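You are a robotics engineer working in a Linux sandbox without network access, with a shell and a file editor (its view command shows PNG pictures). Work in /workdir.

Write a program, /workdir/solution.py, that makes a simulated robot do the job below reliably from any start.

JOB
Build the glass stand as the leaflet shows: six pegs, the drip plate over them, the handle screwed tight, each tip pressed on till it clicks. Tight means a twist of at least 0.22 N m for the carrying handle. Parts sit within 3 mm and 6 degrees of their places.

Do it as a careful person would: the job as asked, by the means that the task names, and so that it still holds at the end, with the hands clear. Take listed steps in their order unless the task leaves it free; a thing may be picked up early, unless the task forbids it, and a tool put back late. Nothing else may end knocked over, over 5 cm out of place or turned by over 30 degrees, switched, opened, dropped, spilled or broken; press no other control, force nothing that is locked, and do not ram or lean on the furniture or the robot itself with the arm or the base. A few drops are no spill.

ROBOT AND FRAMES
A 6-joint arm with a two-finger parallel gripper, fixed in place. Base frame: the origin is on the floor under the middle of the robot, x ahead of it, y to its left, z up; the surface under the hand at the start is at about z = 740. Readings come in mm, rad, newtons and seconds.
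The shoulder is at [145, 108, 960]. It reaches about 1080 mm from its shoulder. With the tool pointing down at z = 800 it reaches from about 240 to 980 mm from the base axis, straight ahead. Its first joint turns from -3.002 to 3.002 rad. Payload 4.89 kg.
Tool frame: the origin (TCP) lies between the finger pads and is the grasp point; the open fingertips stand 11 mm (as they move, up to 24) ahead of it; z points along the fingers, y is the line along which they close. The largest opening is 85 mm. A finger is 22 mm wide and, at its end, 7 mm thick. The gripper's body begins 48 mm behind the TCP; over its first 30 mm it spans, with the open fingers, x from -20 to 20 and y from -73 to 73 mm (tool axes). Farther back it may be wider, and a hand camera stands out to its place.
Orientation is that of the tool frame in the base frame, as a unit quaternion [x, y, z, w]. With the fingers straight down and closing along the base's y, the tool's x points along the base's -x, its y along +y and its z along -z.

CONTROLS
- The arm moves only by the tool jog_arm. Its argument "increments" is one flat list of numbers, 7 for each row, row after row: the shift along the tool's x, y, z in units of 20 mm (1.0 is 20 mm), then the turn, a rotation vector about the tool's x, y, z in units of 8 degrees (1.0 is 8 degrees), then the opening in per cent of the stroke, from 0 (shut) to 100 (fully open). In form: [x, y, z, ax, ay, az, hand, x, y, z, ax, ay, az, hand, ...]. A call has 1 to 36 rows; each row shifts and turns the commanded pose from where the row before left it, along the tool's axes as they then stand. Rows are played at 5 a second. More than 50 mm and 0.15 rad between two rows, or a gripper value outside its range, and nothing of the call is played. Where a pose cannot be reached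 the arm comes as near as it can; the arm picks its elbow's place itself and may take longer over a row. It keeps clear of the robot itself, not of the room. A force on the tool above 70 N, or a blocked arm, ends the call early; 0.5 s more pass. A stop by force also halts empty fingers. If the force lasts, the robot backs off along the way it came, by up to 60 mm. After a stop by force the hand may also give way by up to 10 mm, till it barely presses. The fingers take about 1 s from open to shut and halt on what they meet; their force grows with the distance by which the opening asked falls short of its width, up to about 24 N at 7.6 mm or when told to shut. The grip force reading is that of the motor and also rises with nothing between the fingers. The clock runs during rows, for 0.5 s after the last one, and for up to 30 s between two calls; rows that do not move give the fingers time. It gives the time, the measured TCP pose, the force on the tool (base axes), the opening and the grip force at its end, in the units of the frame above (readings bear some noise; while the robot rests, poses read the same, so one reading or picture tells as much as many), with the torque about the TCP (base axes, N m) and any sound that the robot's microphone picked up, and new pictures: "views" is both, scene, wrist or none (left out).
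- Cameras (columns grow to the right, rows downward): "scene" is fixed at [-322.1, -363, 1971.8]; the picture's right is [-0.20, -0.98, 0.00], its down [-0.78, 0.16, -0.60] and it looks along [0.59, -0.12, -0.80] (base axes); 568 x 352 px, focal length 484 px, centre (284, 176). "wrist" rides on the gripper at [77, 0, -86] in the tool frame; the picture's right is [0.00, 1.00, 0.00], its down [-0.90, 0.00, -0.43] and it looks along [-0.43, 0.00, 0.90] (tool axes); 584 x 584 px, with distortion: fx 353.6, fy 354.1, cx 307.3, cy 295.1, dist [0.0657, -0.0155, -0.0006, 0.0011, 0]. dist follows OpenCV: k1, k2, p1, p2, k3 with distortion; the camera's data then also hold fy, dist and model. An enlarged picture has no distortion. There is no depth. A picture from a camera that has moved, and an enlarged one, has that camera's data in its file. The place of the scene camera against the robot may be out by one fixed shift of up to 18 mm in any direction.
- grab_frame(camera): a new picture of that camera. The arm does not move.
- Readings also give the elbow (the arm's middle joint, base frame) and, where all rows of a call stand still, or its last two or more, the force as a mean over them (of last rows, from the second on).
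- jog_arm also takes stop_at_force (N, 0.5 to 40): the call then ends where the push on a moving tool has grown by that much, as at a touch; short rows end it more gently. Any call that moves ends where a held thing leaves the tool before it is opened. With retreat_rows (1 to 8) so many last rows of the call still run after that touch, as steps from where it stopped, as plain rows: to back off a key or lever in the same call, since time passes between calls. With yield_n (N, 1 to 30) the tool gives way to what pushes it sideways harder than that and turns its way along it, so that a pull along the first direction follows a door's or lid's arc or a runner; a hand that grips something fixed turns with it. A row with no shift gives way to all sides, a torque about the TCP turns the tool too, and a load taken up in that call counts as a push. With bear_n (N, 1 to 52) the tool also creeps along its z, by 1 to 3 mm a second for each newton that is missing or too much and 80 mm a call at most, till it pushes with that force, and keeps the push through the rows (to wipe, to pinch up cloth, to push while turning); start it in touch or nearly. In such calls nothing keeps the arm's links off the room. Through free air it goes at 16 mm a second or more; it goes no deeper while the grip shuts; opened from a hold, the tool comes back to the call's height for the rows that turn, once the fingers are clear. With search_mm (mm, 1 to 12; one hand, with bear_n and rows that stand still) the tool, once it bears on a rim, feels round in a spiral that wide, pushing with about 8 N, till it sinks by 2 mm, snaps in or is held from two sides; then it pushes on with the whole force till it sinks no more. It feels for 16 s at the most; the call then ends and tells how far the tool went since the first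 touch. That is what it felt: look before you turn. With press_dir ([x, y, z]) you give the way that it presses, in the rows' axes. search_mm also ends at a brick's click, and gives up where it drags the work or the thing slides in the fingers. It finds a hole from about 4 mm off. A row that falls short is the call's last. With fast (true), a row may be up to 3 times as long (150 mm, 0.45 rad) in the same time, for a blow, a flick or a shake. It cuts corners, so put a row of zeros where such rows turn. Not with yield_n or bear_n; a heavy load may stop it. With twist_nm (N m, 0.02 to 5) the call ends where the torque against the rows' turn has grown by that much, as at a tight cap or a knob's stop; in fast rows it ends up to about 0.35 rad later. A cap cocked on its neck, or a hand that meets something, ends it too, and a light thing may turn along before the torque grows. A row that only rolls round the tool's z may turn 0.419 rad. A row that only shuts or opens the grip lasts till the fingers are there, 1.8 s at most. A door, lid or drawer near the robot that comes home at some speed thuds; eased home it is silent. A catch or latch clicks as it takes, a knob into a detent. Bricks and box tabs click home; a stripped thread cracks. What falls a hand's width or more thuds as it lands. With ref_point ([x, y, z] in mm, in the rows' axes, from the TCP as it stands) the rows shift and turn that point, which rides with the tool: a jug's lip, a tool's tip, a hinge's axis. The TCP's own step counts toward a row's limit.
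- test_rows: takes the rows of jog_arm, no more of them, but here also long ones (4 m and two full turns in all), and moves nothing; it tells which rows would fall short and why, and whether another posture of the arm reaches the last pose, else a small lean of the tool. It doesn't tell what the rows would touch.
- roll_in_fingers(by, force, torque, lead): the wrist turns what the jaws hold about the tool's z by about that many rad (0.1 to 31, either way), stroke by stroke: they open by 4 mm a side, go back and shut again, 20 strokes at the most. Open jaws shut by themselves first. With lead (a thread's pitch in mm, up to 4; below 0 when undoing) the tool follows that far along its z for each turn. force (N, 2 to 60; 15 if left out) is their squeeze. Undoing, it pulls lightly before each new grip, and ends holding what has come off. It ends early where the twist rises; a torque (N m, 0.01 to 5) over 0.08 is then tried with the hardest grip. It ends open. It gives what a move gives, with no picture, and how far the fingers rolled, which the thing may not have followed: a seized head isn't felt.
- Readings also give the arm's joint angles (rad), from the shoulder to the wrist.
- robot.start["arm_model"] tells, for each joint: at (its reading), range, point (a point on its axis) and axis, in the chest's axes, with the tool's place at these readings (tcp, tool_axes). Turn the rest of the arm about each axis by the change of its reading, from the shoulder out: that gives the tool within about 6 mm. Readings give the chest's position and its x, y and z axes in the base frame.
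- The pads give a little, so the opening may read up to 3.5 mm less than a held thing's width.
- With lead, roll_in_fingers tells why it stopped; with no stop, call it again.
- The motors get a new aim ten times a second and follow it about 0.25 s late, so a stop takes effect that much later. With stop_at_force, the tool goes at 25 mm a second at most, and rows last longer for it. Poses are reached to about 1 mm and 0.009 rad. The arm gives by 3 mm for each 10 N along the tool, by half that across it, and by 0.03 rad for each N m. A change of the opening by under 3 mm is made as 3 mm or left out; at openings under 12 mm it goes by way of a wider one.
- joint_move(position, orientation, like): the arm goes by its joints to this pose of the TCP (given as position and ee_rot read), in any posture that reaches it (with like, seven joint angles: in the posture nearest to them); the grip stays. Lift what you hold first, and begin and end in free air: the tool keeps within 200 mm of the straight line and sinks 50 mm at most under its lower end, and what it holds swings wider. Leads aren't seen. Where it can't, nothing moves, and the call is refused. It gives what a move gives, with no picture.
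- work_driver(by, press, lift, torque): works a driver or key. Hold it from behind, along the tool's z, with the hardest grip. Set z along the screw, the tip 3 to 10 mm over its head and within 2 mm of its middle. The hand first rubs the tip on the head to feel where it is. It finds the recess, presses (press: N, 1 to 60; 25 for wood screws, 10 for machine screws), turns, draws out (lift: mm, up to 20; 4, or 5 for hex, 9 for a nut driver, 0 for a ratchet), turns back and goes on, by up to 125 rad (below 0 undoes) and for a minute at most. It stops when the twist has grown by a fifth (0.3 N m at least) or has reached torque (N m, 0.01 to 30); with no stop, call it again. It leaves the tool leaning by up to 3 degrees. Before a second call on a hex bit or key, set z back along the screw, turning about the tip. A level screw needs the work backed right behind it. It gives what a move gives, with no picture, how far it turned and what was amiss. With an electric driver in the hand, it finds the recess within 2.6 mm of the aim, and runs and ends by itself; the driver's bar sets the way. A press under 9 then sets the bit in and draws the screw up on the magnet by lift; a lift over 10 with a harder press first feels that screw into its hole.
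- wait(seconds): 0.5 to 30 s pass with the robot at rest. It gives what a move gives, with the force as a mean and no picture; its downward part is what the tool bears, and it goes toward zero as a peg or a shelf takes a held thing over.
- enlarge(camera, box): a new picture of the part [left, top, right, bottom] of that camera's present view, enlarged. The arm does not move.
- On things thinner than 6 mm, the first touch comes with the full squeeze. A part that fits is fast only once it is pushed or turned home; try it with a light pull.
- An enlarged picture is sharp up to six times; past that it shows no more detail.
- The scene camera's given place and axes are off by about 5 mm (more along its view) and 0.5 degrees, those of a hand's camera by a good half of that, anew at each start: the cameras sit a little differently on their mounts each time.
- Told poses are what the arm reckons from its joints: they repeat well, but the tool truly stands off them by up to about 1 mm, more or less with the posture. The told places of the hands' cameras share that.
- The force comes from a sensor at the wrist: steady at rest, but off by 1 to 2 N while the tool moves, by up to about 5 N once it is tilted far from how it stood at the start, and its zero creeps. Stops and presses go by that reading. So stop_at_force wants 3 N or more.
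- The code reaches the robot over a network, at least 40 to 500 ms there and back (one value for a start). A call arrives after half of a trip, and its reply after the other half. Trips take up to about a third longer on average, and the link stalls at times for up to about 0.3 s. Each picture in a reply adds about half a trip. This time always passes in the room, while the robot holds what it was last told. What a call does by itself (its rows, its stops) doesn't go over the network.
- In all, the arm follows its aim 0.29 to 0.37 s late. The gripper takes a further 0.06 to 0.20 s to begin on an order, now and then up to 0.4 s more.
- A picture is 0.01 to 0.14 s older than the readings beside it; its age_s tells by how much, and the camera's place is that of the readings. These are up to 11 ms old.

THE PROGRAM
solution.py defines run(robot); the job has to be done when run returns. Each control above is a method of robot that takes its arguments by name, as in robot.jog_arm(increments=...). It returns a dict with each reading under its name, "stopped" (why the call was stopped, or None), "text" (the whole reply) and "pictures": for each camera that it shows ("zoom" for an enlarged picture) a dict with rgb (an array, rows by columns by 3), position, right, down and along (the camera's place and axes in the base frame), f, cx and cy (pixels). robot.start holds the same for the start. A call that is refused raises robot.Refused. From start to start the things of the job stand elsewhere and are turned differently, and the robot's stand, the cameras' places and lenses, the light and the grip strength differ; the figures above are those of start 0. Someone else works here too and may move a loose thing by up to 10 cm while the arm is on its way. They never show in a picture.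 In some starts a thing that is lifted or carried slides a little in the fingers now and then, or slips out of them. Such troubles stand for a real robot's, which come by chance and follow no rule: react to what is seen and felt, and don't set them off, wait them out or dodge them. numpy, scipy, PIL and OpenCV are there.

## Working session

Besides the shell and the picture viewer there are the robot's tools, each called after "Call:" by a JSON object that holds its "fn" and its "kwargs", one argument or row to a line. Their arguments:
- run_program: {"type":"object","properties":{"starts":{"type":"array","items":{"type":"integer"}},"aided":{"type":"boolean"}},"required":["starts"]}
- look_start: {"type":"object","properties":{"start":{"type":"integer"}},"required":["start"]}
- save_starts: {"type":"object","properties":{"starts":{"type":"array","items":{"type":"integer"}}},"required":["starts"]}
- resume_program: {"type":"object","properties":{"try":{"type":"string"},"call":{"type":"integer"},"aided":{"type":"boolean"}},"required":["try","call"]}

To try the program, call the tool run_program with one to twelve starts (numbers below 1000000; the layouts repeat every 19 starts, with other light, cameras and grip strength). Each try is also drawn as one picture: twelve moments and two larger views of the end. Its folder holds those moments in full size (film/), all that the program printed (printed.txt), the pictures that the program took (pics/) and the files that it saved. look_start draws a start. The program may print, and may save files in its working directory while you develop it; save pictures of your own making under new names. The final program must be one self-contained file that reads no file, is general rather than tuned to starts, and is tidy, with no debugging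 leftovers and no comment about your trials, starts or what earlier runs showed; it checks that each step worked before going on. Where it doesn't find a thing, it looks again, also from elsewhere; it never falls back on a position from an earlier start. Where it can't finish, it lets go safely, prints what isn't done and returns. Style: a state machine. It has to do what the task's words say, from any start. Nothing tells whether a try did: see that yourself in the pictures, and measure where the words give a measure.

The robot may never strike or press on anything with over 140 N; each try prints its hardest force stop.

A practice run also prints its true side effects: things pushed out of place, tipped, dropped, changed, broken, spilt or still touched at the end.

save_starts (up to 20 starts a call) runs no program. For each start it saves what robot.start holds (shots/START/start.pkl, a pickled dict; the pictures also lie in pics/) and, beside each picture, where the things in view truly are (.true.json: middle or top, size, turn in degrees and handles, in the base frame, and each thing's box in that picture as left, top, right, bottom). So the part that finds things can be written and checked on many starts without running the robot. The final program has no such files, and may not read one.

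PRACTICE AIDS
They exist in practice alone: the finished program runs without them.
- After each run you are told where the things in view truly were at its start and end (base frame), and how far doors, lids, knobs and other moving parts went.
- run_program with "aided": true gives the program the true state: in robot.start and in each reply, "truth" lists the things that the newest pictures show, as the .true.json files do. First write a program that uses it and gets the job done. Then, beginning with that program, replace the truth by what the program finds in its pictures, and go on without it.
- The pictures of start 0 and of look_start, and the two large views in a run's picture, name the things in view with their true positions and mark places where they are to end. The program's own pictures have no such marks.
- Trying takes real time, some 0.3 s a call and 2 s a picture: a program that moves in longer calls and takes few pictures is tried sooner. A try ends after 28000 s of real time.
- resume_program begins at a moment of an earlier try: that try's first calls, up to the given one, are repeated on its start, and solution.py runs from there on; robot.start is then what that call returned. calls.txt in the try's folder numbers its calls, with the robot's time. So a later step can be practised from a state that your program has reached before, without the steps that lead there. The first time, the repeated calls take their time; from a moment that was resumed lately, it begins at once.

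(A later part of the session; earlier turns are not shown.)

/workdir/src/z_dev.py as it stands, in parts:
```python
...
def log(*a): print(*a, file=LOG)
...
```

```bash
                    state = State.RECOVER if self.troubles < MOST_TROUBLES else State.LEAVE
        self.report()

    # Moves that the states share.

    def travel(self, stances, hover=0.0, opening=None):
        """Goes to hover above the first of these stances to which there is a clear way, and returns that one."""
        arm = self.arm
        load = moved(self.held.kind.balls, self.hold) if self.held else np.zeros((0, 4))
        for stance in stances[:8]:
            route = self.planner.route(arm.stance, stance.raised(hover), max(arm.width, opening or 0), load)
            if route and arm.can_follow(route + [stance]):
                if opening is not None and opening != arm.opening:
                    arm.move(route.pop(0))
                    arm.opening = opening
                arm.move(*route)
                return stance
        raise Trouble("there is no clear way")

    def view_from(self, place, height, yaw, tilt=0.0):
        self.travel([Stance(at_height(place, self.bench.table + height), yaw, tilt)], opening=STROKE)
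        return self.arm.look()

    def rise(self):
        self.arm.move(self.arm.stance.at_height(max(self.arm.stance.p[2], self.bench.table + OVERVIEW)))

    def holding(self):
        return self.held is not None and self.arm.width > self.grip.width - 5

    def look_at_hold(self):
        """Measures how the part sits in the fingers. Returns the view and how far its foot had moved."""
        if not self.holding():
            raise Trouble(f"the {self.held.kind.name} has left the fingers")
        kind, view = self.held.kind, self.arm.look()
        doubt = {PLATE: (3, 3, 3, 0.03, 0.03, 0.05), TIP: (3, 0.5, 2, 0, 0, 0)}.get(kind, (2, 0.5, 3, 0.005, 0.05, 0))
        pose, quality = fit_part([view], kind.shape, self.arm.tool @ self.hold, doubt, self.grip.height, (12, 8, 5, 3, 2))
        if quality < 0.8 * kind.least_fit:
            raise Trouble(f"the {kind.name} is not seen in the fingers as it was taken")
        before, self.hold = self.hold, self.arm.tool.inverse() @ pose
        return view, np.linalg.norm(self.hold.p - before.p)

    def bring(self, options, hover):
        """Carries the part to hover above the best of some places, and measures it there.

        The options are (foot, yaw, drawback). Returns the chosen foot, the yaw and the last view.
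        """
        stances = [(placing(self.hold, foot, yaw), drawback) for foot, yaw, drawback in options]
        ranked = self.planner.rank(stances, self.grip.opening, self.bench.obstacles(), self.arm.stance.yaw)
        chosen = self.travel(ranked, hover)
        foot = chosen.pose.apply(self.hold.p)
        for _ in range(3):
            view, slide = self.look_at_hold()
            if slide < 4:
                break
            self.arm.move(placing(self.hold, foot, chosen.yaw).raised(hover), pace=0.5)
        return foot, chosen.yaw, view

    def lower(self, stance, entry, slack):
        """Lowers the part into its seat, which it enters at a height above it, and feels for the way where it snags."""
        arm = self.arm
        arm.settle(stance.raised(entry + 5), self.hold.p)
        for attempt in range(3):
            if attempt:
                arm.bear(12, search_mm=4)
                arm.resume()
            met = arm.feel(stance.p[2] - slack - 3)
            if not self.holding():
                raise Trouble(f"the {self.held.kind.name} has left the fingers")
            if not met:
                raise Trouble(f"the {self.held.kind.name} met no seat")
            if arm.tool.p[2] < stance.p[2] + slack:
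                return
        raise Trouble(f"the {self.held.kind.name} did not go down to its seat")

    def let_go(self):
        self.arm.set_opening(self.grip.opening)
        self.arm.resume()
        self.held = None

    def needed(self):
        """The kind of part that the leaflet's next step takes, or None."""
        return next((kind for kind in STEPS if self.bench.vacant(kind)), None)

    def ranked_grasps(self, thing, built=(), yaw=None):
        ways = grasps(thing, self.bench.table)
        grips = {id(stance): grip for grip, stance, _ in ways}
        ranked = self.planner.rank([way[1:] for way in ways], ways[0][0].opening, self.bench.obstacles(thing, built), yaw)
        return [(grips[id(stance)], stance) for stance in ranked]

    # The states.

    def locate(self):
        """Finds the base from above, first where the scene camera suggests it."""
        bench = self.bench
        self.rise()
        hints = disc_spots([self.arm.look("scene")], Grid((300, 0), 900, 6), "dark", BASE_RADIUS, bench.table + BASE_HEIGHT)
        places = [hint for hint in hints if 350 < np.linalg.norm(hint) < 900]
        for place in places + [600 * heading(angle) for angle in (-0.7, -1.4, 0, 0.7, 1.4)]:
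            view = self.view_from(place, OVERVIEW, bearing(place))
            bench.base = find_wheel([view], Grid(place, 400, 3), bench.table, BASE)
            if bench.base is not None:
                return State.CALIBRATE
        raise Trouble("the base was not found")

    def calibrate(self):
        """Feels the base's height, and fits its place and the camera's seat to views from all round."""
        arm, bench = self.arm, self.bench
        centre, ahead = bench.base.p, bearing(bench.base.p)
        views = [self.view_from(centre + back * heading(ahead + yaw), height, ahead + yaw)
                 for yaw, back, height in ((1.7, 60, 300), (1.7, 0, 180), (-2.0, 0, 180), (-2.0, 60, 300), (0, 0, 180))]
        top = bench.table + BASE_HEIGHT + fingertip(0)
        self.travel([Stance(at_height(centre + 38 * heading(ahead), top + 15), ahead)], opening=0)
        if not arm.feel(top - 12, force=4, step=2):
            raise Trouble("the base was not felt")
        bench.table = arm.tool.p[2] - fingertip(0) - BASE_HEIGHT
        pose, quality = fit_part(views, BASE.shape, Pose(at_height(centre, bench.table), bench.base.R), (5, 5, 0, 0, 0, 0.05),
                                 spans=(12, 8, 5, 3, 2), mount_doubt=(2.5, 2.5, 4, 0.004, 0.004, 0.004))
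        if quality < 0.6:
            raise Trouble("the views of the base do not agree")
        bench.base, arm.mount, self.calibrated = pose, views[0].mount, True
        return State.SURVEY

    def survey(self):
        """Looks over the table and the stand; while a part is missing, from further places too."""
        bench, views = self.bench, []
        ahead, reach = bearing(bench.base.p), np.linalg.norm(bench.base.p[:2])
        rounds = [[(reach - 30, angle, 1) for angle in (0.42, 0.08, -0.26, -0.6)],
                  [(reach + 90, angle, -1) for angle in (-0.5, -0.15, 0.2, 0.55)],
                  [(reach - 170, angle, 1) for angle in (0.8, 0.25, -0.35, -0.95)]]
        for stations in rounds:
            views += [self.view_from(radius * heading(ahead + angle), OVERVIEW, ahead + angle + way * math.pi / 2)
                      for radius, angle, way in stations]
            bench.inspect(views)
            bench.chart([view.copy() for view in views])
            if not bench.missing():
                break
        self.tight &= not bench.vacant(HANDLE)
        self.surveyed_for = self.needed()
        return State.CHOOSE

    def choose(self):
        """Picks the next part, by the leaflet's order."""
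        bench, kind = self.bench, self.needed()
        if bench.fitted[HANDLE] and not self.tight:
            return State.TIGHTEN
        if kind is not self.surveyed_for:
            return State.SURVEY
        if kind is None:
            return State.LEAVE
        parts = [thing for thing in bench.loose if thing.kind is kind]
        if not parts:
            raise Trouble(f"no {kind.name} was found")
        self.target = min(parts, key=lambda thing: apart(thing.middle, bench.base.p))
        self.aside = not self.target.upright
        return State.FETCH

    def fetch(self):
        """Looks at the part from close above, takes it and checks the grip."""
        arm, thing = self.arm, self.target
        for _ in range(3):
            ways = self.ranked_grasps(thing, yaw=arm.stance.yaw)
            if not ways:
                raise Trouble(f"there is no room to take the {thing.kind.name}")
            stance = self.travel([stance for _, stance in ways], ways[0][0].hover, ways[0][0].opening)
            grip = next(grip for grip, way in ways if way is stance)
            pose, quality = fit_resting([arm.look()], thing.kind, thing.pose, spans=(14, 8, 5, 3, 2))
            if quality < thing.kind.least_fit:
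                raise Trouble(f"the {thing.kind.name} is no longer where it was seen")
            shift = apart(pose.at(grip.height), thing.pose.at(grip.height))
            thing.pose = pose
            if shift < 4:
                break
        stance = min((way for other, way, _ in grasps(thing, self.bench.table) if other == grip),
                     key=lambda way: abs(way.yaw - stance.yaw) + abs(way.tilt - stance.tilt))
        arm.settle(stance.raised(min(grip.hover, 42)), UP * grip.depth)
        if arm.feel(stance.p[2], step=5) and arm.tool.p[2] > stance.p[2] + 3:
            raise Trouble(f"the fingers met something on their way to the {thing.kind.name}")
        arm.set_opening(0)
        if not -5 < arm.width - grip.width < 2:
            raise Trouble(f"the fingers closed to {arm.width:.1f} mm on the {thing.kind.name}")
        self.bench.loose.remove(thing)
        self.held, self.grip, self.taken_at = thing, grip, stance
        self.hold = arm.tool.inverse() @ thing.pose
        if thing.kind is not PLATE:
            axis = unit(self.hold.axis * [1, 0, 1])
            self.hold = Pose(self.hold.at(grip.height) * [1, 0, 1] - axis * grip.height,
                             np.column_stack([np.cross([0, 1, 0], axis), [0, 1, 0], axis]))
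        return State.SET_DOWN if self.aside else STEPS[thing.kind]

    def set_down(self):
        """Stands the part on a free place of the table, to take it anew from above."""
        arm, bench, thing = self.arm, self.bench, self.held
        balls = bench.obstacles()
        spots = [at_height(spot, bench.table) for spot in bench.free_spots if 480 < np.linalg.norm(spot) < 820]
        spots = [spot for spot in spots if ball_gap(np.array([[*spot, 0]]), balls * [1, 1, 0, 1] + [0, 0, bench.table, 0]) > 70]
        spots = sorted(spots, key=lambda spot: apart(spot, arm.tool.p))[:60:3]
        outward = 0 if self.hold.axis[0] < 0 else math.pi
        options = [(spot, yaw, apart(spot, arm.tool.p) / 60 + 4 * abs(wrap(yaw + outward - bearing(spot))))
                   for spot in spots for yaw in yaws_at(spot, math.pi / 6) if abs(wrap(yaw + outward - bearing(spot))) < 1.4]
        foot, yaw, _ = self.bring(options, 45)
        stance = placing(self.hold, foot, yaw)
        arm.move(stance.raised(10), pace=0.5)
        if not arm.feel(stance.p[2] - 8, force=4, step=2) or arm.tool.p[2] > stance.p[2] + 6:
            raise Trouble(f"the {thing.kind.name} did not come down on the table")
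        thing.pose = Pose.upright(at_height(arm.tool.apply(self.hold.p), bench.table))
        self.grip.opening = 60
        self.let_go()
        bench.loose.append(thing)
        return State.CHOOSE

    def set_peg(self):
        bench = self.bench
        place = max(bench.vacant(PEG), key=lambda place: apart(bench.seat(PEG, place).p, self.taken_at.p))
        seat = bench.seat(PEG, place).p
        _, yaw, _ = self.bring([(seat, yaw, 0) for yaw in yaws_at(seat)], PEG_SPIGOT + 25)
        self.lower(placing(self.hold, seat, yaw), PEG_SPIGOT, 6)
        self.let_go()
        bench.fitted[PEG].add(place)
        return State.CHOOSE

    def set_plate(self):
        seat = self.bench.seat(PLATE, 0)

        def aligned():
            return bearing(seat.R[:, 0]) - bearing(Stance(UP, 0).pose.R @ self.hold.R[:, 0])

        entry = PEG_TOP - PLATE_SEAT
        _, yaw, _ = self.bring([(seat.p, yaw, 0) for yaw in yaws_at(seat.p, SIXTH, aligned())], entry + 15)
        self.lower(placing(self.hold, seat.p, yaw + wrap(aligned() - yaw, SIXTH)), entry, 4)
        self.let_go()
        self.bench.fitted[PLATE].add(0)
        return State.CHOOSE

    def set_handle(self):
        start = self.bench.seat(HANDLE, 0).at(THREAD_LENGTH)
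        entry = STUD_HEIGHT - HANDLE_SEAT - THREAD_LENGTH
        _, yaw, _ = self.bring([(start, yaw, 0) for yaw in yaws_at(start) if yaw > bearing(start) + 1], entry + 25)
        self.lower(placing(self.hold, start, yaw), entry, 3.5)
        self.bench.fitted[HANDLE].add(0)
        return State.TIGHTEN

    def twist(self):
        return self.arm.reply["wrist_torque"][2]

    def tighten(self):
        """Turns the handle stroke by stroke till it bites, then in small steps up to the twist wanted."""
        arm, grip = self.arm, UPRIGHT_GRIPS[HANDLE]
        knob = self.bench.seat(HANDLE, 0).at(grip.height + grip.depth + 2)
        swing = arm.reply["joint angles"][0] if self.held else bearing(knob) - 0.25
        wound, unwound = swing + 2.6, swing - 2.3
        for _ in range(9):
            if self.held is None:
                self.take_knob(Stance(knob, wound))
            rest, start = self.rest_twist, arm.stance
            bitten = arm.play(start.line_to(Stance(start.p, unwound, start.tilt), 1, 0.2), bear_n=4, twist_nm=0.15)
            arm.resume()
            if bitten:
                for _ in range(12):
                    arm.play([Stance(arm.stance.p, arm.stance.yaw - 0.05, arm.stance.tilt)] * 2)
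                    if self.twist() - rest > TIGHT_AIM:
                        break
                self.tight = self.twist() - rest > TIGHT_ENOUGH
            self.let_go()
            if self.tight:
                return State.CHOOSE
        raise Trouble("the handle does not get tight")

    rest_twist = 0.0

    def take_knob(self, stance):
        arm, grip = self.arm, UPRIGHT_GRIPS[HANDLE]
        if apart(arm.stance.p, stance.p) > 6 or arm.opening < grip.opening:
            self.travel([stance], grip.hover, grip.opening)
            arm.feel(stance.p[2])
        arm.settle(stance, np.zeros(3))
        self.rest_twist = self.twist()
        arm.set_opening(0)
        if not -5 < arm.width - grip.width < 2:
            raise Trouble("the handle's knob is not between the fingers")
        self.held, self.grip = Thing(HANDLE, self.bench.seat(HANDLE, 0)), grip
        self.hold = arm.tool.inverse() @ self.held.pose

    def press_tip(self):
        arm, bench = self.arm, self.bench
        place = max(bench.vacant(TIP), key=lambda place: np.linalg.norm(bench.seat(TIP, place).p[:2]))
        seat = bench.seat(TIP, place).p
        outward = bearing(seat - bench.base.p)
        entry = PEG_TOP - TIP_SEAT
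        _, yaw, view = self.bring([(seat, yaw, 4 * abs(wrap(yaw - outward))) for yaw in yaws_at(seat)], entry + 45)
        stance = placing(self.hold, seat, yaw)
        self.lower(stance, entry, 12)
        for force in (15, 24, 34):
            arm.play(arm.stance.line_to(arm.stance.at_height(stance.p[2] - 0.3 * force), 2, 1) + [arm.stance.at_height(stance.p[2] - 0.3 * force)] * 2)
            if "snap" in arm.reply["text"] or "click" in arm.reply["text"]:
                break
        else:
            raise Trouble("the tip did not click")
        arm.move(arm.stance.at_height(arm.tool.p[2]))
        self.let_go()
        bench.fitted[TIP].add(place)
        return State.CHOOSE

    def put_back(self):
        """Lays what the fingers still hold where it was taken from, or opens them if they hold nothing."""
        arm = self.arm
        arm.resume()
        if self.holding() and not (self.held.kind is HANDLE and self.bench.fitted[HANDLE]):
            self.travel([self.taken_at], 45)
            arm.feel(self.taken_at.p[2] - 5, step=3)
        arm.set_opening(max(arm.opening, min(arm.width + 18, STROKE)))
        self.held = None
        self.rise()

    def recover(self):
        self.put_back()
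        if self.bench.base is None:
            return State.LOCATE
        return State.SURVEY if self.calibrated else State.CALIBRATE

    def leave(self):
        self.put_back()
        return State.END

    def report(self):
        left = [f"{len(self.bench.vacant(kind))} x {kind.name}" for kind in STEPS if self.bench.vacant(kind)]
        if self.bench.fitted[HANDLE] and not self.tight:
            left.append("tightening the handle")
        print("Not done: " + ", ".join(left) + "." if left else "The glass stand is built.")


def run(robot):
    Job(robot).run()
E
python3 - <<'E'
s=open('/workdir/src/a_head.py').read()
s=s.replace("HANDLE_SEAT = PLATE_SEAT + PLATE_HEIGHT\n","HANDLE_SEAT, THREAD_LENGTH = PLATE_SEAT + PLATE_HEIGHT, 5.0\n").replace("import math\n","import copy\nimport math\n")
open('/workdir/src/a_head.py','w').write(s)
s=open('/workdir/src/b_view.py').read()
s=s.replace('''    def remount(self, mount):''','''    def copy(self):
        """The same view with a mask of its own."""
        twin = copy.copy(self)
        twin.free = self.free.copy()
        return twin

    def remount(self, mount):''')
open('/workdir/src/b_view.py','w').write(s)
E
cat > src/z_dev.py <<'E'


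# ================= DEV ONLY =================
import pickle, traceback, time
np.set_printoptions(suppress=True, precision=2, linewidth=200)
LOG = open('log.txt', 'w', buffering=1)
def log(*a): print(*a, file=LOG)
class Spy:
    def __init__(s, r): s.r = r; s.start = r.start; s.Refused = r.Refused; s.n = 0; s.truth = None; s.clock = 0; s.rec = []
    def __getattr__(s, name):
        def call(**k):
            s.n += 1
            o = getattr(s.r, name)(**k)
            s.clock = o.get('clock', s.clock)
            skip = ('clock','position','ee_rot','contact_force','wrist_torque','grip_width','gripper_force','joint angles','elbow','chest','joints allow','truth','mean force')
            txt = ' ; '.join(l for l in o['text'].split('\n') if not l.startswith(skip))[:330]
            opts = {a: b for a, b in k.items() if a not in ('increments', 'press_dir')}
            if name == 'jog_arm':
                log(f"  #{s.n} [{s.clock}] {len(k['increments'])//7}r g{k['increments'][-1]:.0f} {opts or ''} p{o['position']} F{o['contact_force']} Tz{o['wrist_torque'][2]} w{o['grip_width']} j6 {o['joint angles'][-1]} {txt.replace('the commanded pose now lies on the row','').replace('the force on the tool changed by as much as was asked','touch')}")
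            elif name == 'test_rows':
                if 'would fall short' in o['text'][:20]: log(f"  #{s.n} TEST {txt}")
            elif name == 'grab_frame':
                s.truth = o.get('truth'); log(f"  #{s.n} pic")
                pic = dict(o['pictures'][k['camera']]); pic.pop('rgb'); s.rec.append(dict(n=s.n, cam=k['camera'], pic=pic, truth=s.truth, p=JOB.arm.tool.p, R=JOB.arm.tool.R, w=JOB.arm.width, mount=JOB.arm.mount, state=STATE[0], hold=None if JOB.held is None else (JOB.held.kind.name, JOB.hold.p, JOB.hold.R)))
            else: log(f"  #{s.n} {name} {opts} {txt}")
            return o
        return call
NAMES = {PEG: 'chrome peg', PLATE: 'drip plate', HANDLE: 'carrying handle', TIP: 'peg tip', BASE: 'glass stand base'}
STATE = ['']
def near(kind, pose):
    T = [t for t in SPY.truth or [] if t['name'] == NAMES[kind]]
    if not T: return ''
    c = pose.at(31 if kind is BASE else kind.length / 2); t = min(T, key=lambda t: np.linalg.norm(c - t['centre']))
    return f"err{c - t['centre']} tilt {math.degrees(pose.lean):.1f}/{t['tilt']}"
def wrap_state(name):
    f = getattr(Job, name)
    def g(self):
        STATE[0] = name; t = time.process_time()
        if name != 'choose': log(f"== {name} #{SPY.n} [{SPY.clock}]", self.target.kind.name + str(self.target.middle.round()) if name == 'fetch' else '')
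        try: r = f(self)
        except Trouble as e: log('!! TROUBLE', name, e); raise
        except SPY.Refused as e: log('!! REFUSED', name, e); raise
        b = self.bench
        if name == 'calibrate': log('  table', round(b.table, 2), 'base', b.base.p, near(BASE, b.base), 'mount', self.arm.mount[:3], self.arm.mount[3:] * 1000)
        if name == 'survey': log('  fitted', {k.name: sorted(v) for k, v in b.fitted.items()}, 'loose', [(t.kind.name, *t.middle.round().astype(int).tolist(), round(math.degrees(t.pose.lean))) for t in b.loose], 'missing', [k.name for k in b.missing()], 'cpu', round(time.process_time() - t, 1))
        return r
    setattr(Job, name, g)
for st in State:
    if st is not State.END: wrap_state(st.value)
_fit = fit_part
def fit_part(views, pieces, guess, *a, **k):
    pose, q = _fit(views, pieces, guess, *a, **k)
    kind = next((kd for kd in NAMES if kd.shape is pieces), None)
    if STATE[0] not in ('survey', 'locate'):
        h = JOB.arm.tool.inverse() @ pose
        log(f"  fit {kind.name if kind else '?'} q{q:.2f} d{pose.p - guess.p} tool{h.p} ax{h.axis[:2] * 1000}", near(kind, pose) if kind else '')
    return pose, q
def run(robot):
    global JOB, SPY
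    SPY = Spy(robot); JOB = Job(SPY)
    try: JOB.run()
    except Exception: traceback.print_exc(); log(traceback.format_exc())
    finally: pickle.dump(SPY.rec, open('rec.pkl', 'wb'))
    log('END troubles', JOB.troubles, 'calls', SPY.n, 'clock', SPY.clock, 'cpu', round(time.process_time()))
E
cat > build.sh <<'E'
#!/bin/bash
cd /workdir
if [ "$1" = final ]; then cat src/[a-y]_*.py > solution.py; else cat src/[a-z]_*.py > solution.py; fi
python3 -m py_compile solution.py && wc -l solution.py
E
chmod +x build.sh && ./build.sh && cat > t10.py <<'E'
from dev import *
st=pickle.load(open('shots/2/start.pkl','rb'))
class R: start=st
a=Arm(R); print(a.stance)
S=[Stance(np.array([560,-460,800.]),y,t) for y in (-4,-3.5,-1,0,2,2.5) for t in (0,.5,-1.05)]
t0=time.time(); ok,links=a.linkage.solve(S); print(ok.reshape(-1,3),time.time()-t0); print(links[6][[7,11,15,18]])
E
python3 t10.py
```

```text
1423 solution.py
Stance(p=array([  67.8, -539. , 1063.1]), yaw=-0.002000001333331669, tilt=-1.999999999997334e-06)
[[False False False]
 [ True  True  True]
 [ True  True  True]
 [ True  True  True]
 [ True  True False]
 [False False False]] 0.0049591064453125
[[ 398.47 -453.75 1042.02]
 [ 501.22 -379.15 1042.02]
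 [ 560.   -460.   1042.02]
 [ 560.   -460.    977.1 ]]
```

Call:
{"fn": "run_program", "kwargs": {
  "starts": [19,21],
  "aided": true
}}

```text
start 19: the program ran to its end; ended at 670 s after 371 calls; force stops 0; side effects: none; picture: runs/012_start19/film.png
truly, at the start (base frame, mm): chrome peg middle [363.0, -624.0, 813.0], turned -135.0 degrees; chrome peg middle [327.0, -660.0, 813.0], turned -135.0 degrees; chrome peg middle [292.0, -695.0, 813.0], turned -135.0 degrees; chrome peg middle [398.0, -660.0, 813.0], turned -135.0 degrees; chrome peg middle [363.0, -695.0, 813.0], turned -135.0 degrees; chrome peg middle [327.0, -730.0, 813.0], turned -135.0 degrees; drip plate middle [831.0, -278.0, 752.0], turned -35.0 degrees; carrying handle middle [649.0, -359.0, 758.0], turned -30.0 degrees; peg tip middle [273.0, -464.0, 750.0], turned -64.0 degrees; peg tip middle [247.0, -573.0, 750.0], turned 100.0 degrees; peg tip middle [372.0, -560.0, 750.0], turned 111.0 degrees; peg tip middle [393.0, -345.0, 750.0], turned -33.0 degrees; peg tip middle [316.0, -806.0, 750.0], turned -97.0 degrees; peg tip middle [213.0, -475.0, 750.0], turned -151.0 degrees; glass stand base middle [494.0, -465.0, 771.0], turned -135.0 degrees
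truly, at the end (base frame, mm): chrome peg middle [557.0, -402.0, 813.0], turned -135.0 degrees; chrome peg middle [580.0, -489.0, 813.0], turned -135.0 degrees; chrome peg middle [517.0, -552.0, 813.0], turned -135.0 degrees; chrome peg middle [470.0, -378.0, 813.0], turned -135.0 degrees; chrome peg middle [407.0, -442.0, 813.0], turned -135.0 degrees; chrome peg middle [430.0, -529.0, 813.0], turned -135.0 degrees; drip plate middle [494.0, -465.0, 778.0], turned -15.0 degrees; carrying handle middle [494.0, -465.0, 865.0], turned 83.0 degrees; peg tip middle [557.0, -401.0, 878.0], turned 57.0 degrees; peg tip middle [430.0, -529.0, 878.0], turned -80.0 degrees; peg tip middle [581.0, -489.0, 878.0], turned 50.0 degrees; peg tip middle [517.0, -552.0, 878.0], turned -93.0 degrees; peg tip middle [407.0, -442.0, 878.0], turned -51.0 degrees; peg tip middle [470.0, -378.0, 878.0], turned 115.0 degrees
The glass stand is built.

start 21: the program ran to its end; ended at 692 s after 358 calls; force stops 0; side effects: none; picture: runs/012_start21/film.png
truly, at the start (base frame, mm): chrome peg middle [434.0, -624.0, 813.0], turned -135.0 degrees; chrome peg middle [398.0, -660.0, 813.0], turned -135.0 degrees; chrome peg middle [363.0, -695.0, 813.0], turned -135.0 degrees; chrome peg middle [469.0, -660.0, 813.0], turned -135.0 degrees; chrome peg middle [434.0, -695.0, 813.0], turned -135.0 degrees; chrome peg middle [398.0, -730.0, 813.0], turned -135.0 degrees; drip plate middle [748.0, -276.0, 752.0], turned 139.0 degrees; carrying handle middle [457.0, -274.0, 752.0], turned -133.0 degrees; peg tip middle [425.0, -350.0, 750.0], turned -82.0 degrees; peg tip middle [296.0, -515.0, 750.0], turned -138.0 degrees; peg tip middle [302.0, -575.0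, 750.0], turned 94.0 degrees; peg tip middle [353.0, -530.0, 750.0], turned 85.0 degrees; peg tip middle [424.0, -546.0, 750.0], turned -119.0 degrees; peg tip middle [265.0, -658.0, 750.0], turned -173.0 degrees
truly, at the end (base frame, mm): chrome peg middle [628.0, -401.0, 813.0], turned -135.0 degrees; chrome peg middle [651.0, -488.0, 813.0], turned -135.0 degrees; chrome peg middle [588.0, -552.0, 813.0], turned -135.0 degrees; chrome peg middle [541.0, -378.0, 813.0], turned -135.0 degrees; chrome peg middle [477.0, -442.0, 813.0], turned -135.0 degrees; chrome peg middle [501.0, -529.0, 813.0], turned -135.0 degrees; drip plate middle [564.0, -465.0, 778.0], turned 165.0 degrees; carrying handle middle [564.0, -465.0, 865.0], turned -148.0 degrees; peg tip middle [588.0, -552.0, 878.0], turned -143.0 degrees; peg tip middle [501.0, -529.0, 878.0], turned 42.0 degrees; peg tip middle [541.0, -378.0, 878.0], turned 19.0 degrees; peg tip middle [628.0, -401.0, 878.0], turned -154.0 degrees; peg tip middle [651.0, -488.0, 878.0], turned 179.0 degrees; peg tip middle [477.0, -442.0, 878.0], turned -159.0 degrees
The glass stand is built.
```

```bash
cd /workdir
L=runs/012_start19/log.txt; grep -v ' pic$' $L | awk '/== fetch/{n++} n<=1' | cut -c1-260; echo ....; grep -v ' pic$' $L | awk '/== set_plate/{f=1} /== press_tip/{m++} f&&m<2' | cut -c1-240
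```

```text
== locate #0 [0] 
  #1 [1.1] 2r g100  p[254.1, -367.8, 1100.5] F[0.2, 0.1, -0.1] Tz-0.01 w85.0 j6 -1.414 
  #4 [4.8] 14r g100  p[492.0, -468.0, 1099.8] F[-0.2, 0.3, -0.2] Tz0.01 w85.0 j6 -0.279 
== calibrate #5 [4.8] 
  #7 [10.9] 26r g100  p[528.0, -414.2, 1039.4] F[0.0, 0.2, 0.3] Tz0.01 w85.0 j6 -1.881 
  #10 [14.2] 12r g100  p[492.9, -463.5, 920.1] F[0.0, 0.1, 0.4] Tz0.01 w85.0 j6 -1.972 
  #13 [22.2] 36r g100  p[492.8, -463.2, 919.8] F[-0.2, 0.2, -0.1] Tz0.0 w85.0 j6 1.368 
  #14 [25.2] 11r g100  p[492.9, -463.2, 919.9] F[0.2, 0.0, -0.1] Tz0.01 w85.0 j6 1.717 
  #17 [28.4] 12r g100  p[436.8, -484.9, 1039.8] F[0.2, 0.2, 0.3] Tz0.01 w85.0 j6 1.621 
  #20 [35.7] 32r g100  p[492.7, -463.5, 920.4] F[0.3, 0.2, 0.3] Tz0.02 w85.0 j6 -0.276 
  #23 [36.9] 2r g100  p[492.7, -463.5, 920.5] F[0.2, 0.2, 0.4] Tz0.01 w85.0 j6 -0.276 
  #24 [39.5] 9r g0  p[520.2, -488.2, 800.4] F[0.1, 0.3, 0.1] Tz0.0 w0.0 j6 -0.265 
  #25 [42.1] 14r g0 {'stop_at_force': 4} p[521.1, -488.5, 786.2] F[0.3, 0.1, 0.8] Tz0.0 w0.0 j6 -0.265 stopped in row 10: touch; 's line, as far along as the tool got
  fit base q0.95 d[ 1.   -2.26  0.  ] tool[35.86 -1.78 46.28] ax[1.47 3.72] err[-0.29 -0.19 -0.04] tilt 0.0/0
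  table 739.96 base [ 493.71 -465.19  739.96] err[-0.29 -0.19 -0.04] tilt 0.0/0 mount [ 1.33 -1.22  5.05] [-4.15 -4.13 -2.  ]
== survey #25 [42.1] 
  #27 [45.5] 12r g0  p[520.9, -487.5, 1099.5] F[-0.1, 0.2, -0.3] Tz0.0 w0.0 j6 -0.262 
  #28 [51.4] 26r g100  p[612.8, -213.5, 1099.6] F[0.0, -0.2, 0.2] Tz0.01 w85.0 j6 -1.827 
  #31 [54.9] 13r g100  p[505.8, -405.7, 1099.5] F[0.2, 0.8, -0.2] Tz-0.01 w85.0 j6 -1.861 
  #34 [58.3] 13r g100  p[341.4, -550.1, 1100.3] F[0.2, 0.5, 0.5] Tz0.0 w85.0 j6 -1.873 
  #37 [61.8] 13r g100  p[137.5, -631.9, 1100.5] F[0.4, 0.6, 0.1] Tz0.0 w85.0 j6 -1.871 
  fitted {'peg': [], 'drip plate': [], 'handle': [], 'tip': []} loose [('drip plate', 832, -277, 752, 0), ('peg', 328, -660, 813, 0), ('peg', 364, -624, 813, 0), ('peg', 292, -695, 813, 0), ('peg', 364, -695, 813, 0), ('peg', 328, -731, 813, 0), ('peg', 400, -
== fetch #38 [61.8] peg[ 364. -624.  813.]
  #40 [66.4] 2r g100  p[138.2, -632.6, 1100.2] F[0.4, 0.6, 0.2] Tz0.01 w85.0 j6 -1.869 
  #41 [70.5] 17r g33  p[363.6, -624.5, 913.8] F[0.0, 0.5, 0.2] Tz0.01 w27.6 j6 -1.312 
  fit peg q0.86 d[-1.18 -0.33  0.  ] tool[  0.74   0.25 168.84] ax[ 2. -2.] err[-0.48 -0.59  0.46] tilt 0.0/0
  #43 [71.7] 2r g33  p[362.1, -624.3, 910.3] F[0.3, 0.1, 0.6] Tz0.01 w27.6 j6 -1.316 
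  #44 [72.8] 2r g33  p[363.1, -625.1, 910.1] F[0.0, 0.2, 0.3] Tz0.02 w27.6 j6 -1.314 
  #45 [73.9] 2r g33  p[362.6, -624.6, 910.1] F[0.1, 0.4, 0.2] Tz0.01 w27.6 j6 -1.314 
  #46 [76.4] 9r g33 {'stop_at_force': 5} p[362.6, -624.5, 867.8] F[0.2, 0.3, 0.3] Tz0.01 w27.6 j6 -1.314 
  #47 [78.2] 2r g0  p[362.6, -624.4, 867.8] F[0.2, 0.3, 0.7] Tz0.0 w9.4 j6 -1.306 
== set_peg #47 [78.2] 
  #49 [82.8] 19r g0  p[558.1, -402.5, 910.1] F[0.2, 0.3, 0.1] Tz0.0 w9.4 j6 -0.892 
  fit peg q0.98 d[1.07 0.22 1.09] tool[ -1.24   0.23 121.75] ax[17.94 -3.28] err[ 0.22 -0.39  0.84] tilt 1.2/0
  #51 [84.2] 3r g0  p[558.4, -402.1, 888.7] F[0.2, 0.2, 0.2] Tz0.02 w9.4 j6 -0.885 
  #52 [85.3] 2r g0  p[558.4, -402.1, 888.8] F[0.3, 0.3, 0.2] Tz0.02 w9.4 j6 -0.885 
  #53 [86.4] 2r g0  p[557.6, -401.4, 888.7] F[0.1, 0.2, 0.0] Tz0.01 w9.4 j6 -0.885 
  #54 [88.6] 8r g0 {'stop_at_force': 5} p[557.9, -401.0, 867.8] F[0.7, -0.5, 0.7] Tz0.01 w9.4 j6 -0.885 stopped in row 8: touch; 's line, as far along as the tool got
  #55 [89.7] 2r g33  p[558.0, -401.1, 867.8] F[0.0, 0.2, 0.1] Tz0.01 w27.6 j6 -0.883 
....
== set_plate #153 [237.1] 
  #155 [242.7] 24r g0  p[493.2, -464.5, 925.1] F[-0.1, 0.2, -1.3] Tz0.0 w36.0 j6 -1.293 
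  fit drip plate q0.77 d[-0.52 -0.04  0.56] tool[ 0.52 -0.02 28.68] ax[-3.45 -4.06] err[-1.23 -0.79  0.42] tilt 0.3/0
  #157 [243.9] 2r g0  p[493.8, -464.9, 914.9] F[-0.3, 0.3, -1.0] Tz0.0 w36.0 j6 -1.295 
  #158 [251.0] 32r g0 {'stop_at_force': 5} p[494.0, -465.2, 795.0] F[-0.9, 0.6, 1.3] Tz-0.01 w36.0 j6 -1.295 stopped in row 32: touch; 's line, as far along as the tool got
  #159 [252.1] 2r g71  p[494.1, -465.3, 795.1] F[-0.1, 0.3, 0.8] Tz-0.01 w60.5 j6 -1.293 
== survey #159 [252.1] 
  #161 [255.3] 12r g71  p[493.2, -465.0, 1100.1] F[-0.2, 0.2, 0.2] Tz-0.01 w60.5 j6 -1.297 
  #162 [258.8] 14r g100  p[610.7, -212.7, 1100.4] F[0.0, 0.2, 0.3] Tz-0.01 w85.0 j6 -1.834 
  #165 [262.2] 13r g100  p[505.5, -405.8, 1100.7] F[-0.1, 0.3, 0.3] Tz0.0 w85.0 j6 -1.861 
  #168 [265.7] 13r g100  p[341.4, -551.3, 1100.1] F[0.1, 0.4, 0.7] Tz0.0 w85.0 j6 -1.876 
  #171 [269.2] 13r g100  p[137.9, -633.5, 1100.2] F[0.1, 0.3, 0.2] Tz0.0 w85.0 j6 -1.871 
  fitted {'peg': [0, 1, 2, 3, 4, 5], 'drip plate': [0], 'handle': [], 'tip': []} loose [('handle', 649, -358, 760, 91), ('tip', 316, -805, 750, 0), ('tip', 247, -572, 750, 0), ('tip', 213, -474, 750, 0), ('tip', 393, -344, 750, 0), ('tip', 
== fetch #172 [269.2] handle[ 649. -358.  760.]
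  #174 [272.4] 2r g100  p[137.9, -633.5, 1100.2] F[0.1, 0.2, 0.3] Tz-0.01 w85.0 j6 -1.871 
  #175 [279.2] 30r g45  p[635.3, -348.8, 882.3] F[-0.3, -0.7, 1.0] Tz0.01 w38.5 j6 -0.227 
  fit handle q0.79 d[-2.3  -0.05 -2.24] tool[-17.05  -2.05 151.77] ax[859.55   3.43] err[-2.    0.85  2.32] tilt 89.1/90
  #177 [281.0] 5r g45  p[632.4, -348.9, 814.9] F[-0.1, -0.6, 1.0] Tz0.01 w38.5 j6 -0.23 
  #178 [282.1] 2r g45  p[633.5, -349.8, 814.8] F[-0.1, -0.3, 1.1] Tz-0.02 w38.5 j6 -0.23 
  #179 [283.3] 2r g45  p[632.7, -350.6, 814.9] F[0.0, -0.5, 1.2] Tz0.0 w38.5 j6 -0.232 
  #180 [285.8] 9r g45 {'stop_at_force': 5} p[632.8, -350.6, 773.5] F[-0.1, -0.3, 1.0] Tz-0.02 w38.5 j6 -0.232 
  #181 [287.5] 2r g0  p[631.8, -350.1, 773.4] F[-0.1, -0.5, 1.1] Tz-0.01 w14.0 j6 -0.232 
== set_down #181 [287.5] 
  #183 [295.6] 36r g0  p[646.2, -353.5, 893.6] F[1.4, -0.7, -0.1] Tz-0.14 w14.0 j6 -2.8 
  #184 [297.8] 7r g0  p[647.0, -353.5, 879.0] F[1.6, -0.9, -0.1] Tz-0.14 w14.0 j6 -2.908 
  fit handle q0.64 d[ 0.46  0.21 -2.68] tool[-75.57  -0.5   59.88] ax[869.73   4.63] err[-0.6   1.09 -0.02] tilt 1.0/1
  #186 [299.4] 4r g0  p[645.7, -351.4, 846.2] F[1.9, -0.9, 0.2] Tz-0.17 w14.0 j6 -2.915 
  #187 [301.6] 9r g0 {'stop_at_force': 4} p[646.0, -352.3, 834.8] F[2.0, -1.3, 1.5] Tz-0.14 w14.0 j6 -2.916 stopped in row 8: touch; 's line, as far along as the tool got
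  #188 [303.4] 2r g71  p[645.9, -352.3, 834.8] F[1.7, -0.9, 0.9] Tz-0.17 w60.5 j6 -2.909 
== fetch #188 [303.4] handle[ 654. -365.  815.]
  #190 [308.2] 20r g71  p[653.7, -365.0, 940.4] F[0.1, 0.2, 0.3] Tz-0.01 w59.8 j6 -2.84 
  fit handle q0.68 d[ 0.89 -1.18  0.  ] tool[  1.13  -1.33 200.44] ax[2.99 5.2 ] err[ 0.82 -0.35  0.46] tilt 0.0/0
  #192 [309.5] 2r g71  p[655.2, -366.2, 926.9] F[-0.1, 0.3, 0.4] Tz-0.01 w59.8 j6 -2.84 
  #193 [312.0] 9r g71 {'stop_at_force': 5} p[655.5, -366.4, 885.3] F[-0.1, 0.2, 0.6] Tz-0.02 w59.8 j6 -2.836 
  #194 [313.8] 2r g0  p[655.4, -366.4, 885.3] F[-0.3, -0.1, 0.8] Tz-0.01 w35.7 j6 -2.836 
== set_handle #194 [313.8] 
  #196 [318.3] 19r g0  p[493.4, -465.3, 972.5] F[-0.4, 0.1, 0.0] Tz-0.01 w35.7 j6 -2.868 
  fit handle q0.52 d[-0.13  0.64 -0.04] tool[ -0.99  -0.04 145.38] ax[ 8.74 -0.88] err[ 0.36 -0.56 -0.38] tilt 0.8/0
  #198 [319.8] 3r g0  p[494.4, -464.5, 952.6] F[-0.2, 0.1, -0.5] Tz-0.01 w35.7 j6 -2.862 
  #199 [320.9] 2r g0  p[493.6, -465.2, 952.3] F[-0.2, 0.2, -0.4] Tz-0.01 w35.7 j6 -2.864 
  #200 [322.5] 5r g0 {'stop_at_force': 5} p[493.7, -466.2, 940.4] F[2.6, -2.1, -1.2] Tz-0.01 w35.7 j6 -2.868 stopped in row 5: touch; 's line, as far along as the tool got
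== tighten #200 [322.5] 
  #201 [328.4] 26r g0 {'bear_n': 4, 'twist_nm': 0.15} p[494.4, -465.3, 939.1] F[4.5, -0.1, 0.8] Tz0.02 w35.7 j6 2.306 
  #202 [330.4] 2r g71  p[492.9, -465.5, 938.6] F[-0.1, 0.5, 0.2] Tz-0.02 w60.5 j6 2.307 
  #203 [338.3] 36r g71  p[493.3, -465.3, 938.7] F[-0.1, 0.2, 0.2] Tz-0.02 w60.5 j6 -1.255 
  #204 [343.0] 20r g71  p[493.4, -465.3, 938.7] F[-0.2, 0.3, 0.5] Tz-0.01 w60.5 j6 -2.602 
  #205 [344.8] 2r g0  p[493.6, -465.5, 938.0] F[0.4, 0.2, 0.8] Tz0.01 w35.3 j6 -2.602 
  #206 [350.5] 25r g0 {'bear_n': 4, 'twist_nm': 0.15} p[493.9, -465.5, 936.9] F[-0.4, 0.3, 5.2] Tz0.03 w35.3 j6 2.299 
  #207 [352.1] 2r g71  p[493.8, -465.3, 935.8] F[0.2, -0.2, 0.5] Tz-0.01 w59.8 j6 2.302 
  #208 [360.2] 36r g71  p[493.8, -465.6, 934.7] F[0.1, 0.0, 0.2] Tz-0.01 w59.8 j6 -1.257 
  #209 [364.9] 20r g71  p[493.3, -465.2, 934.7] F[0.1, 0.0, 0.0] Tz-0.01 w59.8 j6 -2.604 
  #210 [366.7] 2r g0  p[493.5, -465.2, 936.1] F[0.3, 0.0, -0.1] Tz-0.01 w36.0 j6 -2.604 
  #211 [372.4] 25r g0 {'bear_n': 4, 'twist_nm': 0.15} p[493.4, -465.4, 935.3] F[-0.3, 0.6, 3.0] Tz0.02 w36.0 j6 2.299 
  #212 [374.1] 2r g71  p[493.4, -465.4, 934.5] F[0.4, -0.2, 0.2] Tz-0.03 w60.5 j6 2.299 
  #213 [382.1] 36r g71  p[493.5, -465.6, 936.0] F[0.3, 0.1, 0.1] Tz-0.02 w60.5 j6 -1.258 
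  #214 [386.8] 20r g71  p[493.7, -465.5, 936.3] F[0.3, -0.1, 0.1] Tz-0.02 w60.5 j6 -2.604 
  #215 [388.6] 2r g0  p[493.6, -465.5, 936.4] F[-0.2, 0.0, 0.4] Tz-0.03 w35.3 j6 -2.604 
  #216 [394.3] 25r g0 {'bear_n': 4, 'twist_nm': 0.15} p[493.8, -465.2, 935.6] F[0.3, 0.0, 3.4] Tz0.01 w35.3 j6 2.3 
  #217 [395.4] 2r g71  p[493.9, -465.2, 934.7] F[0.3, -0.1, 0.3] Tz-0.01 w59.8 j6 2.302 
  #218 [403.3] 36r g71  p[493.9, -465.3, 936.0] F[0.3, 0.5, 0.7] Tz-0.02 w59.8 j6 -1.255 
  #219 [408.0] 20r g71  p[493.7, -465.7, 936.1] F[0.4, 0.0, 0.5] Tz-0.02 w59.8 j6 -2.602 
  #220 [409.1] 2r g71  p[493.1, -465.0, 936.9] F[0.2, 0.2, 0.2] Tz-0.01 w59.8 j6 -2.604 
  #221 [410.3] 2r g71  p[494.0, -464.8, 936.7] F[-0.1, 0.0, 0.1] Tz-0.01 w59.8 j6 -2.602 
  #222 [411.8] 2r g0  p[493.7, -465.2, 937.0] F[-0.2, 0.2, 0.6] Tz0.0 w35.7 j6 -2.602 
  #223 [417.5] 25r g0 {'bear_n': 4, 'twist_nm': 0.15} p[493.3, -465.4, 935.9] F[-2.0, -1.8, 5.1] Tz0.02 w35.7 j6 2.299 
  #224 [419.6] 2r g71  p[494.1, -464.4, 934.1] F[0.5, 0.2, 0.4] Tz-0.01 w60.5 j6 2.295 
  #225 [427.5] 36r g71  p[494.4, -464.7, 936.9] F[0.5, 0.1, 0.3] Tz-0.01 w60.5 j6 -1.246 
  #226 [432.3] 20r g71  p[494.1, -464.8, 937.6] F[0.3, 0.3, 0.3] Tz-0.02 w60.5 j6 -2.595 
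  #227 [433.4] 2r g71  p[493.5, -465.8, 937.7] F[0.2, 0.2, 0.5] Tz-0.01 w60.5 j6 -2.597 
  #228 [434.5] 2r g71  p[494.2, -465.0, 937.6] F[0.1, 0.2, 0.4] Tz-0.01 w60.5 j6 -2.595 
  #229 [436.2] 2r g0  p[493.8, -465.0, 937.7] F[-1.5, 0.1, 1.0] Tz0.0 w36.0 j6 -2.595 
  #230 [437.6] 25r g0 {'bear_n': 4, 'twist_nm': 0.15} p[493.9, -465.0, 937.6] F[0.2, -0.1, 0.8] Tz-0.21 w36.0 j6 -2.147 stopped in row 5: the torque grew by the amount asked; the commanded pose is now the measured one
  #231 [438.7] 2r g0  p[494.0, -465.0, 937.6] F[0.2, 0.0, 0.5] Tz0.25 w36.0 j6 -2.117 
  #232 [439.8] 2r g0  p[494.0, -465.0, 937.6] F[0.1, -0.1, 0.4] Tz0.28 w36.0 j6 -2.068 
  #233 [440.9] 2r g0  p[494.0, -465.1, 937.6] F[0.4, -0.3, 0.4] Tz0.38 w36.0 j6 -2.021 
  #234 [442.1] 2r g0  p[494.1, -465.0, 937.5] F[0.3, 0.2, 0.2] Tz0.4 w36.0 j6 -1.97 
  #235 [443.2] 2r g0  p[494.1, -465.0, 937.5] F[0.2, -0.1, 0.7] Tz0.38 w36.0 j6 -1.92 
  #236 [444.3] 2r g0  p[494.1, -464.9, 937.5] F[0.3, 0.3, 0.4] Tz0.34 w35.7 j6 -1.871 
  #237 [445.4] 2r g0  p[494.2, -464.9, 937.5] F[0.6, 0.0, 0.5] Tz0.3 w35.7 j6 -1.819 
  #238 [446.5] 2r g0  p[494.3, -464.9, 937.6] F[0.5, 0.2, 0.1] Tz0.17 w35.3 j6 -1.765 
  #239 [447.8] 2r g0  p[494.4, -464.8, 937.6] F[0.5, 0.3, 0.3] Tz0.29 w34.6 j6 -1.721 
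  #240 [448.9] 2r g0  p[493.9, -465.2, 937.6] F[-0.8, -0.2, 0.5] Tz0.47 w34.6 j6 -1.677 
  #241 [450.4] 2r g71  p[493.9, -465.2, 937.6] F[0.5, 0.1, 0.4] Tz-0.01 w59.8 j6 -1.658 
== survey #241 [450.4] 
  #243 [452.6] 7r g71  p[493.9, -464.9, 1099.4] F[0.2, -0.3, 0.1] Tz-0.02 w59.8 j6 -1.658 
  #244 [455.9] 13r g100  p[611.5, -212.5, 1099.9] F[0.3, -0.4, 0.4] Tz-0.02 w84.7 j6 -1.834 
  #247 [459.4] 13r g100  p[506.0, -405.3, 1099.5] F[0.1, 0.2, 0.5] Tz-0.01 w84.7 j6 -1.861 
  #250 [462.9] 13r g100  p[341.5, -550.9, 1099.5] F[0.7, 0.3, 0.3] Tz-0.01 w84.7 j6 -1.871 
  #253 [466.4] 13r g100  p[138.5, -633.7, 1099.7] F[0.9, 0.3, 0.2] Tz-0.01 w84.7 j6 -1.874 
  fitted {'peg': [0, 1, 2, 3, 4, 5], 'drip plate': [0], 'handle': [0], 'tip': []} loose [('tip', 317, -805, 750, 0), ('tip', 247, -572, 750, 0), ('tip', 213, -474, 750, 0), ('tip', 373, -559, 750, 0), ('tip', 393, -344, 750, 0), ('tip', 273
== fetch #254 [466.4] tip[ 373. -559.  750.]
  #256 [468.1] 2r g100  p[138.5, -633.7, 1099.7] F[0.7, 0.4, 0.4] Tz-0.02 w84.7 j6 -1.874 
  #257 [473.8] 25r g52  p[372.3, -562.3, 818.4] F[-0.3, 0.3, 0.7] Tz-0.02 w43.8 j6 -2.63 
  fit tip q0.81 d[-0.96 -1.94  0.  ] tool[14.34  0.6  77.13] ax[-201.74   -1.91] err[ 0.25 -0.72  0.46] tilt 0.0/0
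  #259 [475.1] 2r g52  p[371.2, -563.8, 810.8] F[0.0, 0.6, 0.4] Tz-0.02 w43.8 j6 -2.632 
  #260 [477.6] 9r g52 {'stop_at_force': 5} p[371.1, -563.9, 768.5] F[0.0, 0.6, 0.2] Tz-0.02 w43.8 j6 -2.632 
  #261 [479.1] 2r g0  p[371.1, -563.8, 768.5] F[0.0, 0.5, 0.2] Tz-0.02 w22.0 j6 -2.632 
== press_tip #261 [479.1] 
  #263 [484.5] 23r g0  p[578.2, -489.9, 954.8] F[-0.2, -0.1, 0.8] Tz-0.02 w22.0 j6 -1.271 
  fit tip q0.87 d[-0.66 -0.16  0.6 ] tool[ 3.09  0.02 27.88] ax[-201.74    0.  ] err[-1.35 -0.23  0.36] tilt 0.2/0
  #265 [486.2] 4r g0  p[579.0, -489.1, 914.6] F[-0.1, 0.2, 0.8] Tz-0.03 w24.5 j6 -1.269 
  #266 [487.3] 2r g0  p[577.4, -489.2, 914.8] F[0.1, 0.3, 0.5] Tz-0.02 w24.8 j6 -1.262 
  #267 [488.4] 2r g0  p[578.6, -489.3, 914.4] F[0.0, 0.0, 0.2] Tz-0.01 w24.8 j6 -1.26 
  #268 [490.1] 9r g0 {'stop_at_force': 5} p[577.5, -489.6, 902.3] F[-1.2, 0.1, -1.0] Tz-0.02 w24.8 j6 -1.262 stopped in row 6: touch; 's line, as far along as the tool got
  #269 [492.4] 8r g0  p[577.6, -489.4, 896.0] F[-2.0, 0.1, 6.9] Tz-0.02 w24.8 j6 -1.262 heard: snap
  #270 [493.5] 2r g0  p[578.0, -489.1, 895.9] F[-2.1, -1.4, -1.9] Tz-0.02 w24.8 j6 -1.26 
  #271 [495.0] 2r g52  p[578.0, -489.0, 896.9] F[0.0, 0.0, 0.2] Tz-0.02 w43.8 j6 -1.264 
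== fetch #271 [495.0] tip[ 393. -344.  750.]
  #273 [500.3] 22r g52  p[392.8, -345.3, 816.6] F[0.3, 0.2, 0.6] Tz-0.01 w43.8 j6 -0.824 
  fit tip q1.00 d[-0.55 -1.34  0.  ] tool[ 0.73  0.1  76.64] ax[-2.77 -5.69] err[-0.79 -0.49  0.46] tilt 0.0/0
  #275 [501.6] 2r g52  p[392.0, -346.2, 808.7] F[0.4, 0.4, 0.3] Tz-0.01 w43.8 j6 -0.827 
  #276 [502.7] 2r g52  p[392.2, -344.8, 809.0] F[0.3, 0.4, 0.4] Tz-0.01 w43.8 j6 -0.826 
  #277 [503.8] 2r g52  p[392.7, -345.5, 808.9] F[0.1, 0.3, 0.3] Tz-0.01 w43.8 j6 -0.826 
  #278 [506.3] 9r g52 {'stop_at_force': 5} p[392.3, -345.6, 766.4] F[0.3, 0.3, 0.8] Tz-0.01 w43.8 j6 -0.826 
  #279 [507.8] 2r g0  p[392.3, -345.6, 766.8] F[0.5, 0.7, 1.5] Tz-0.01 w21.3 j6 -0.827 
```

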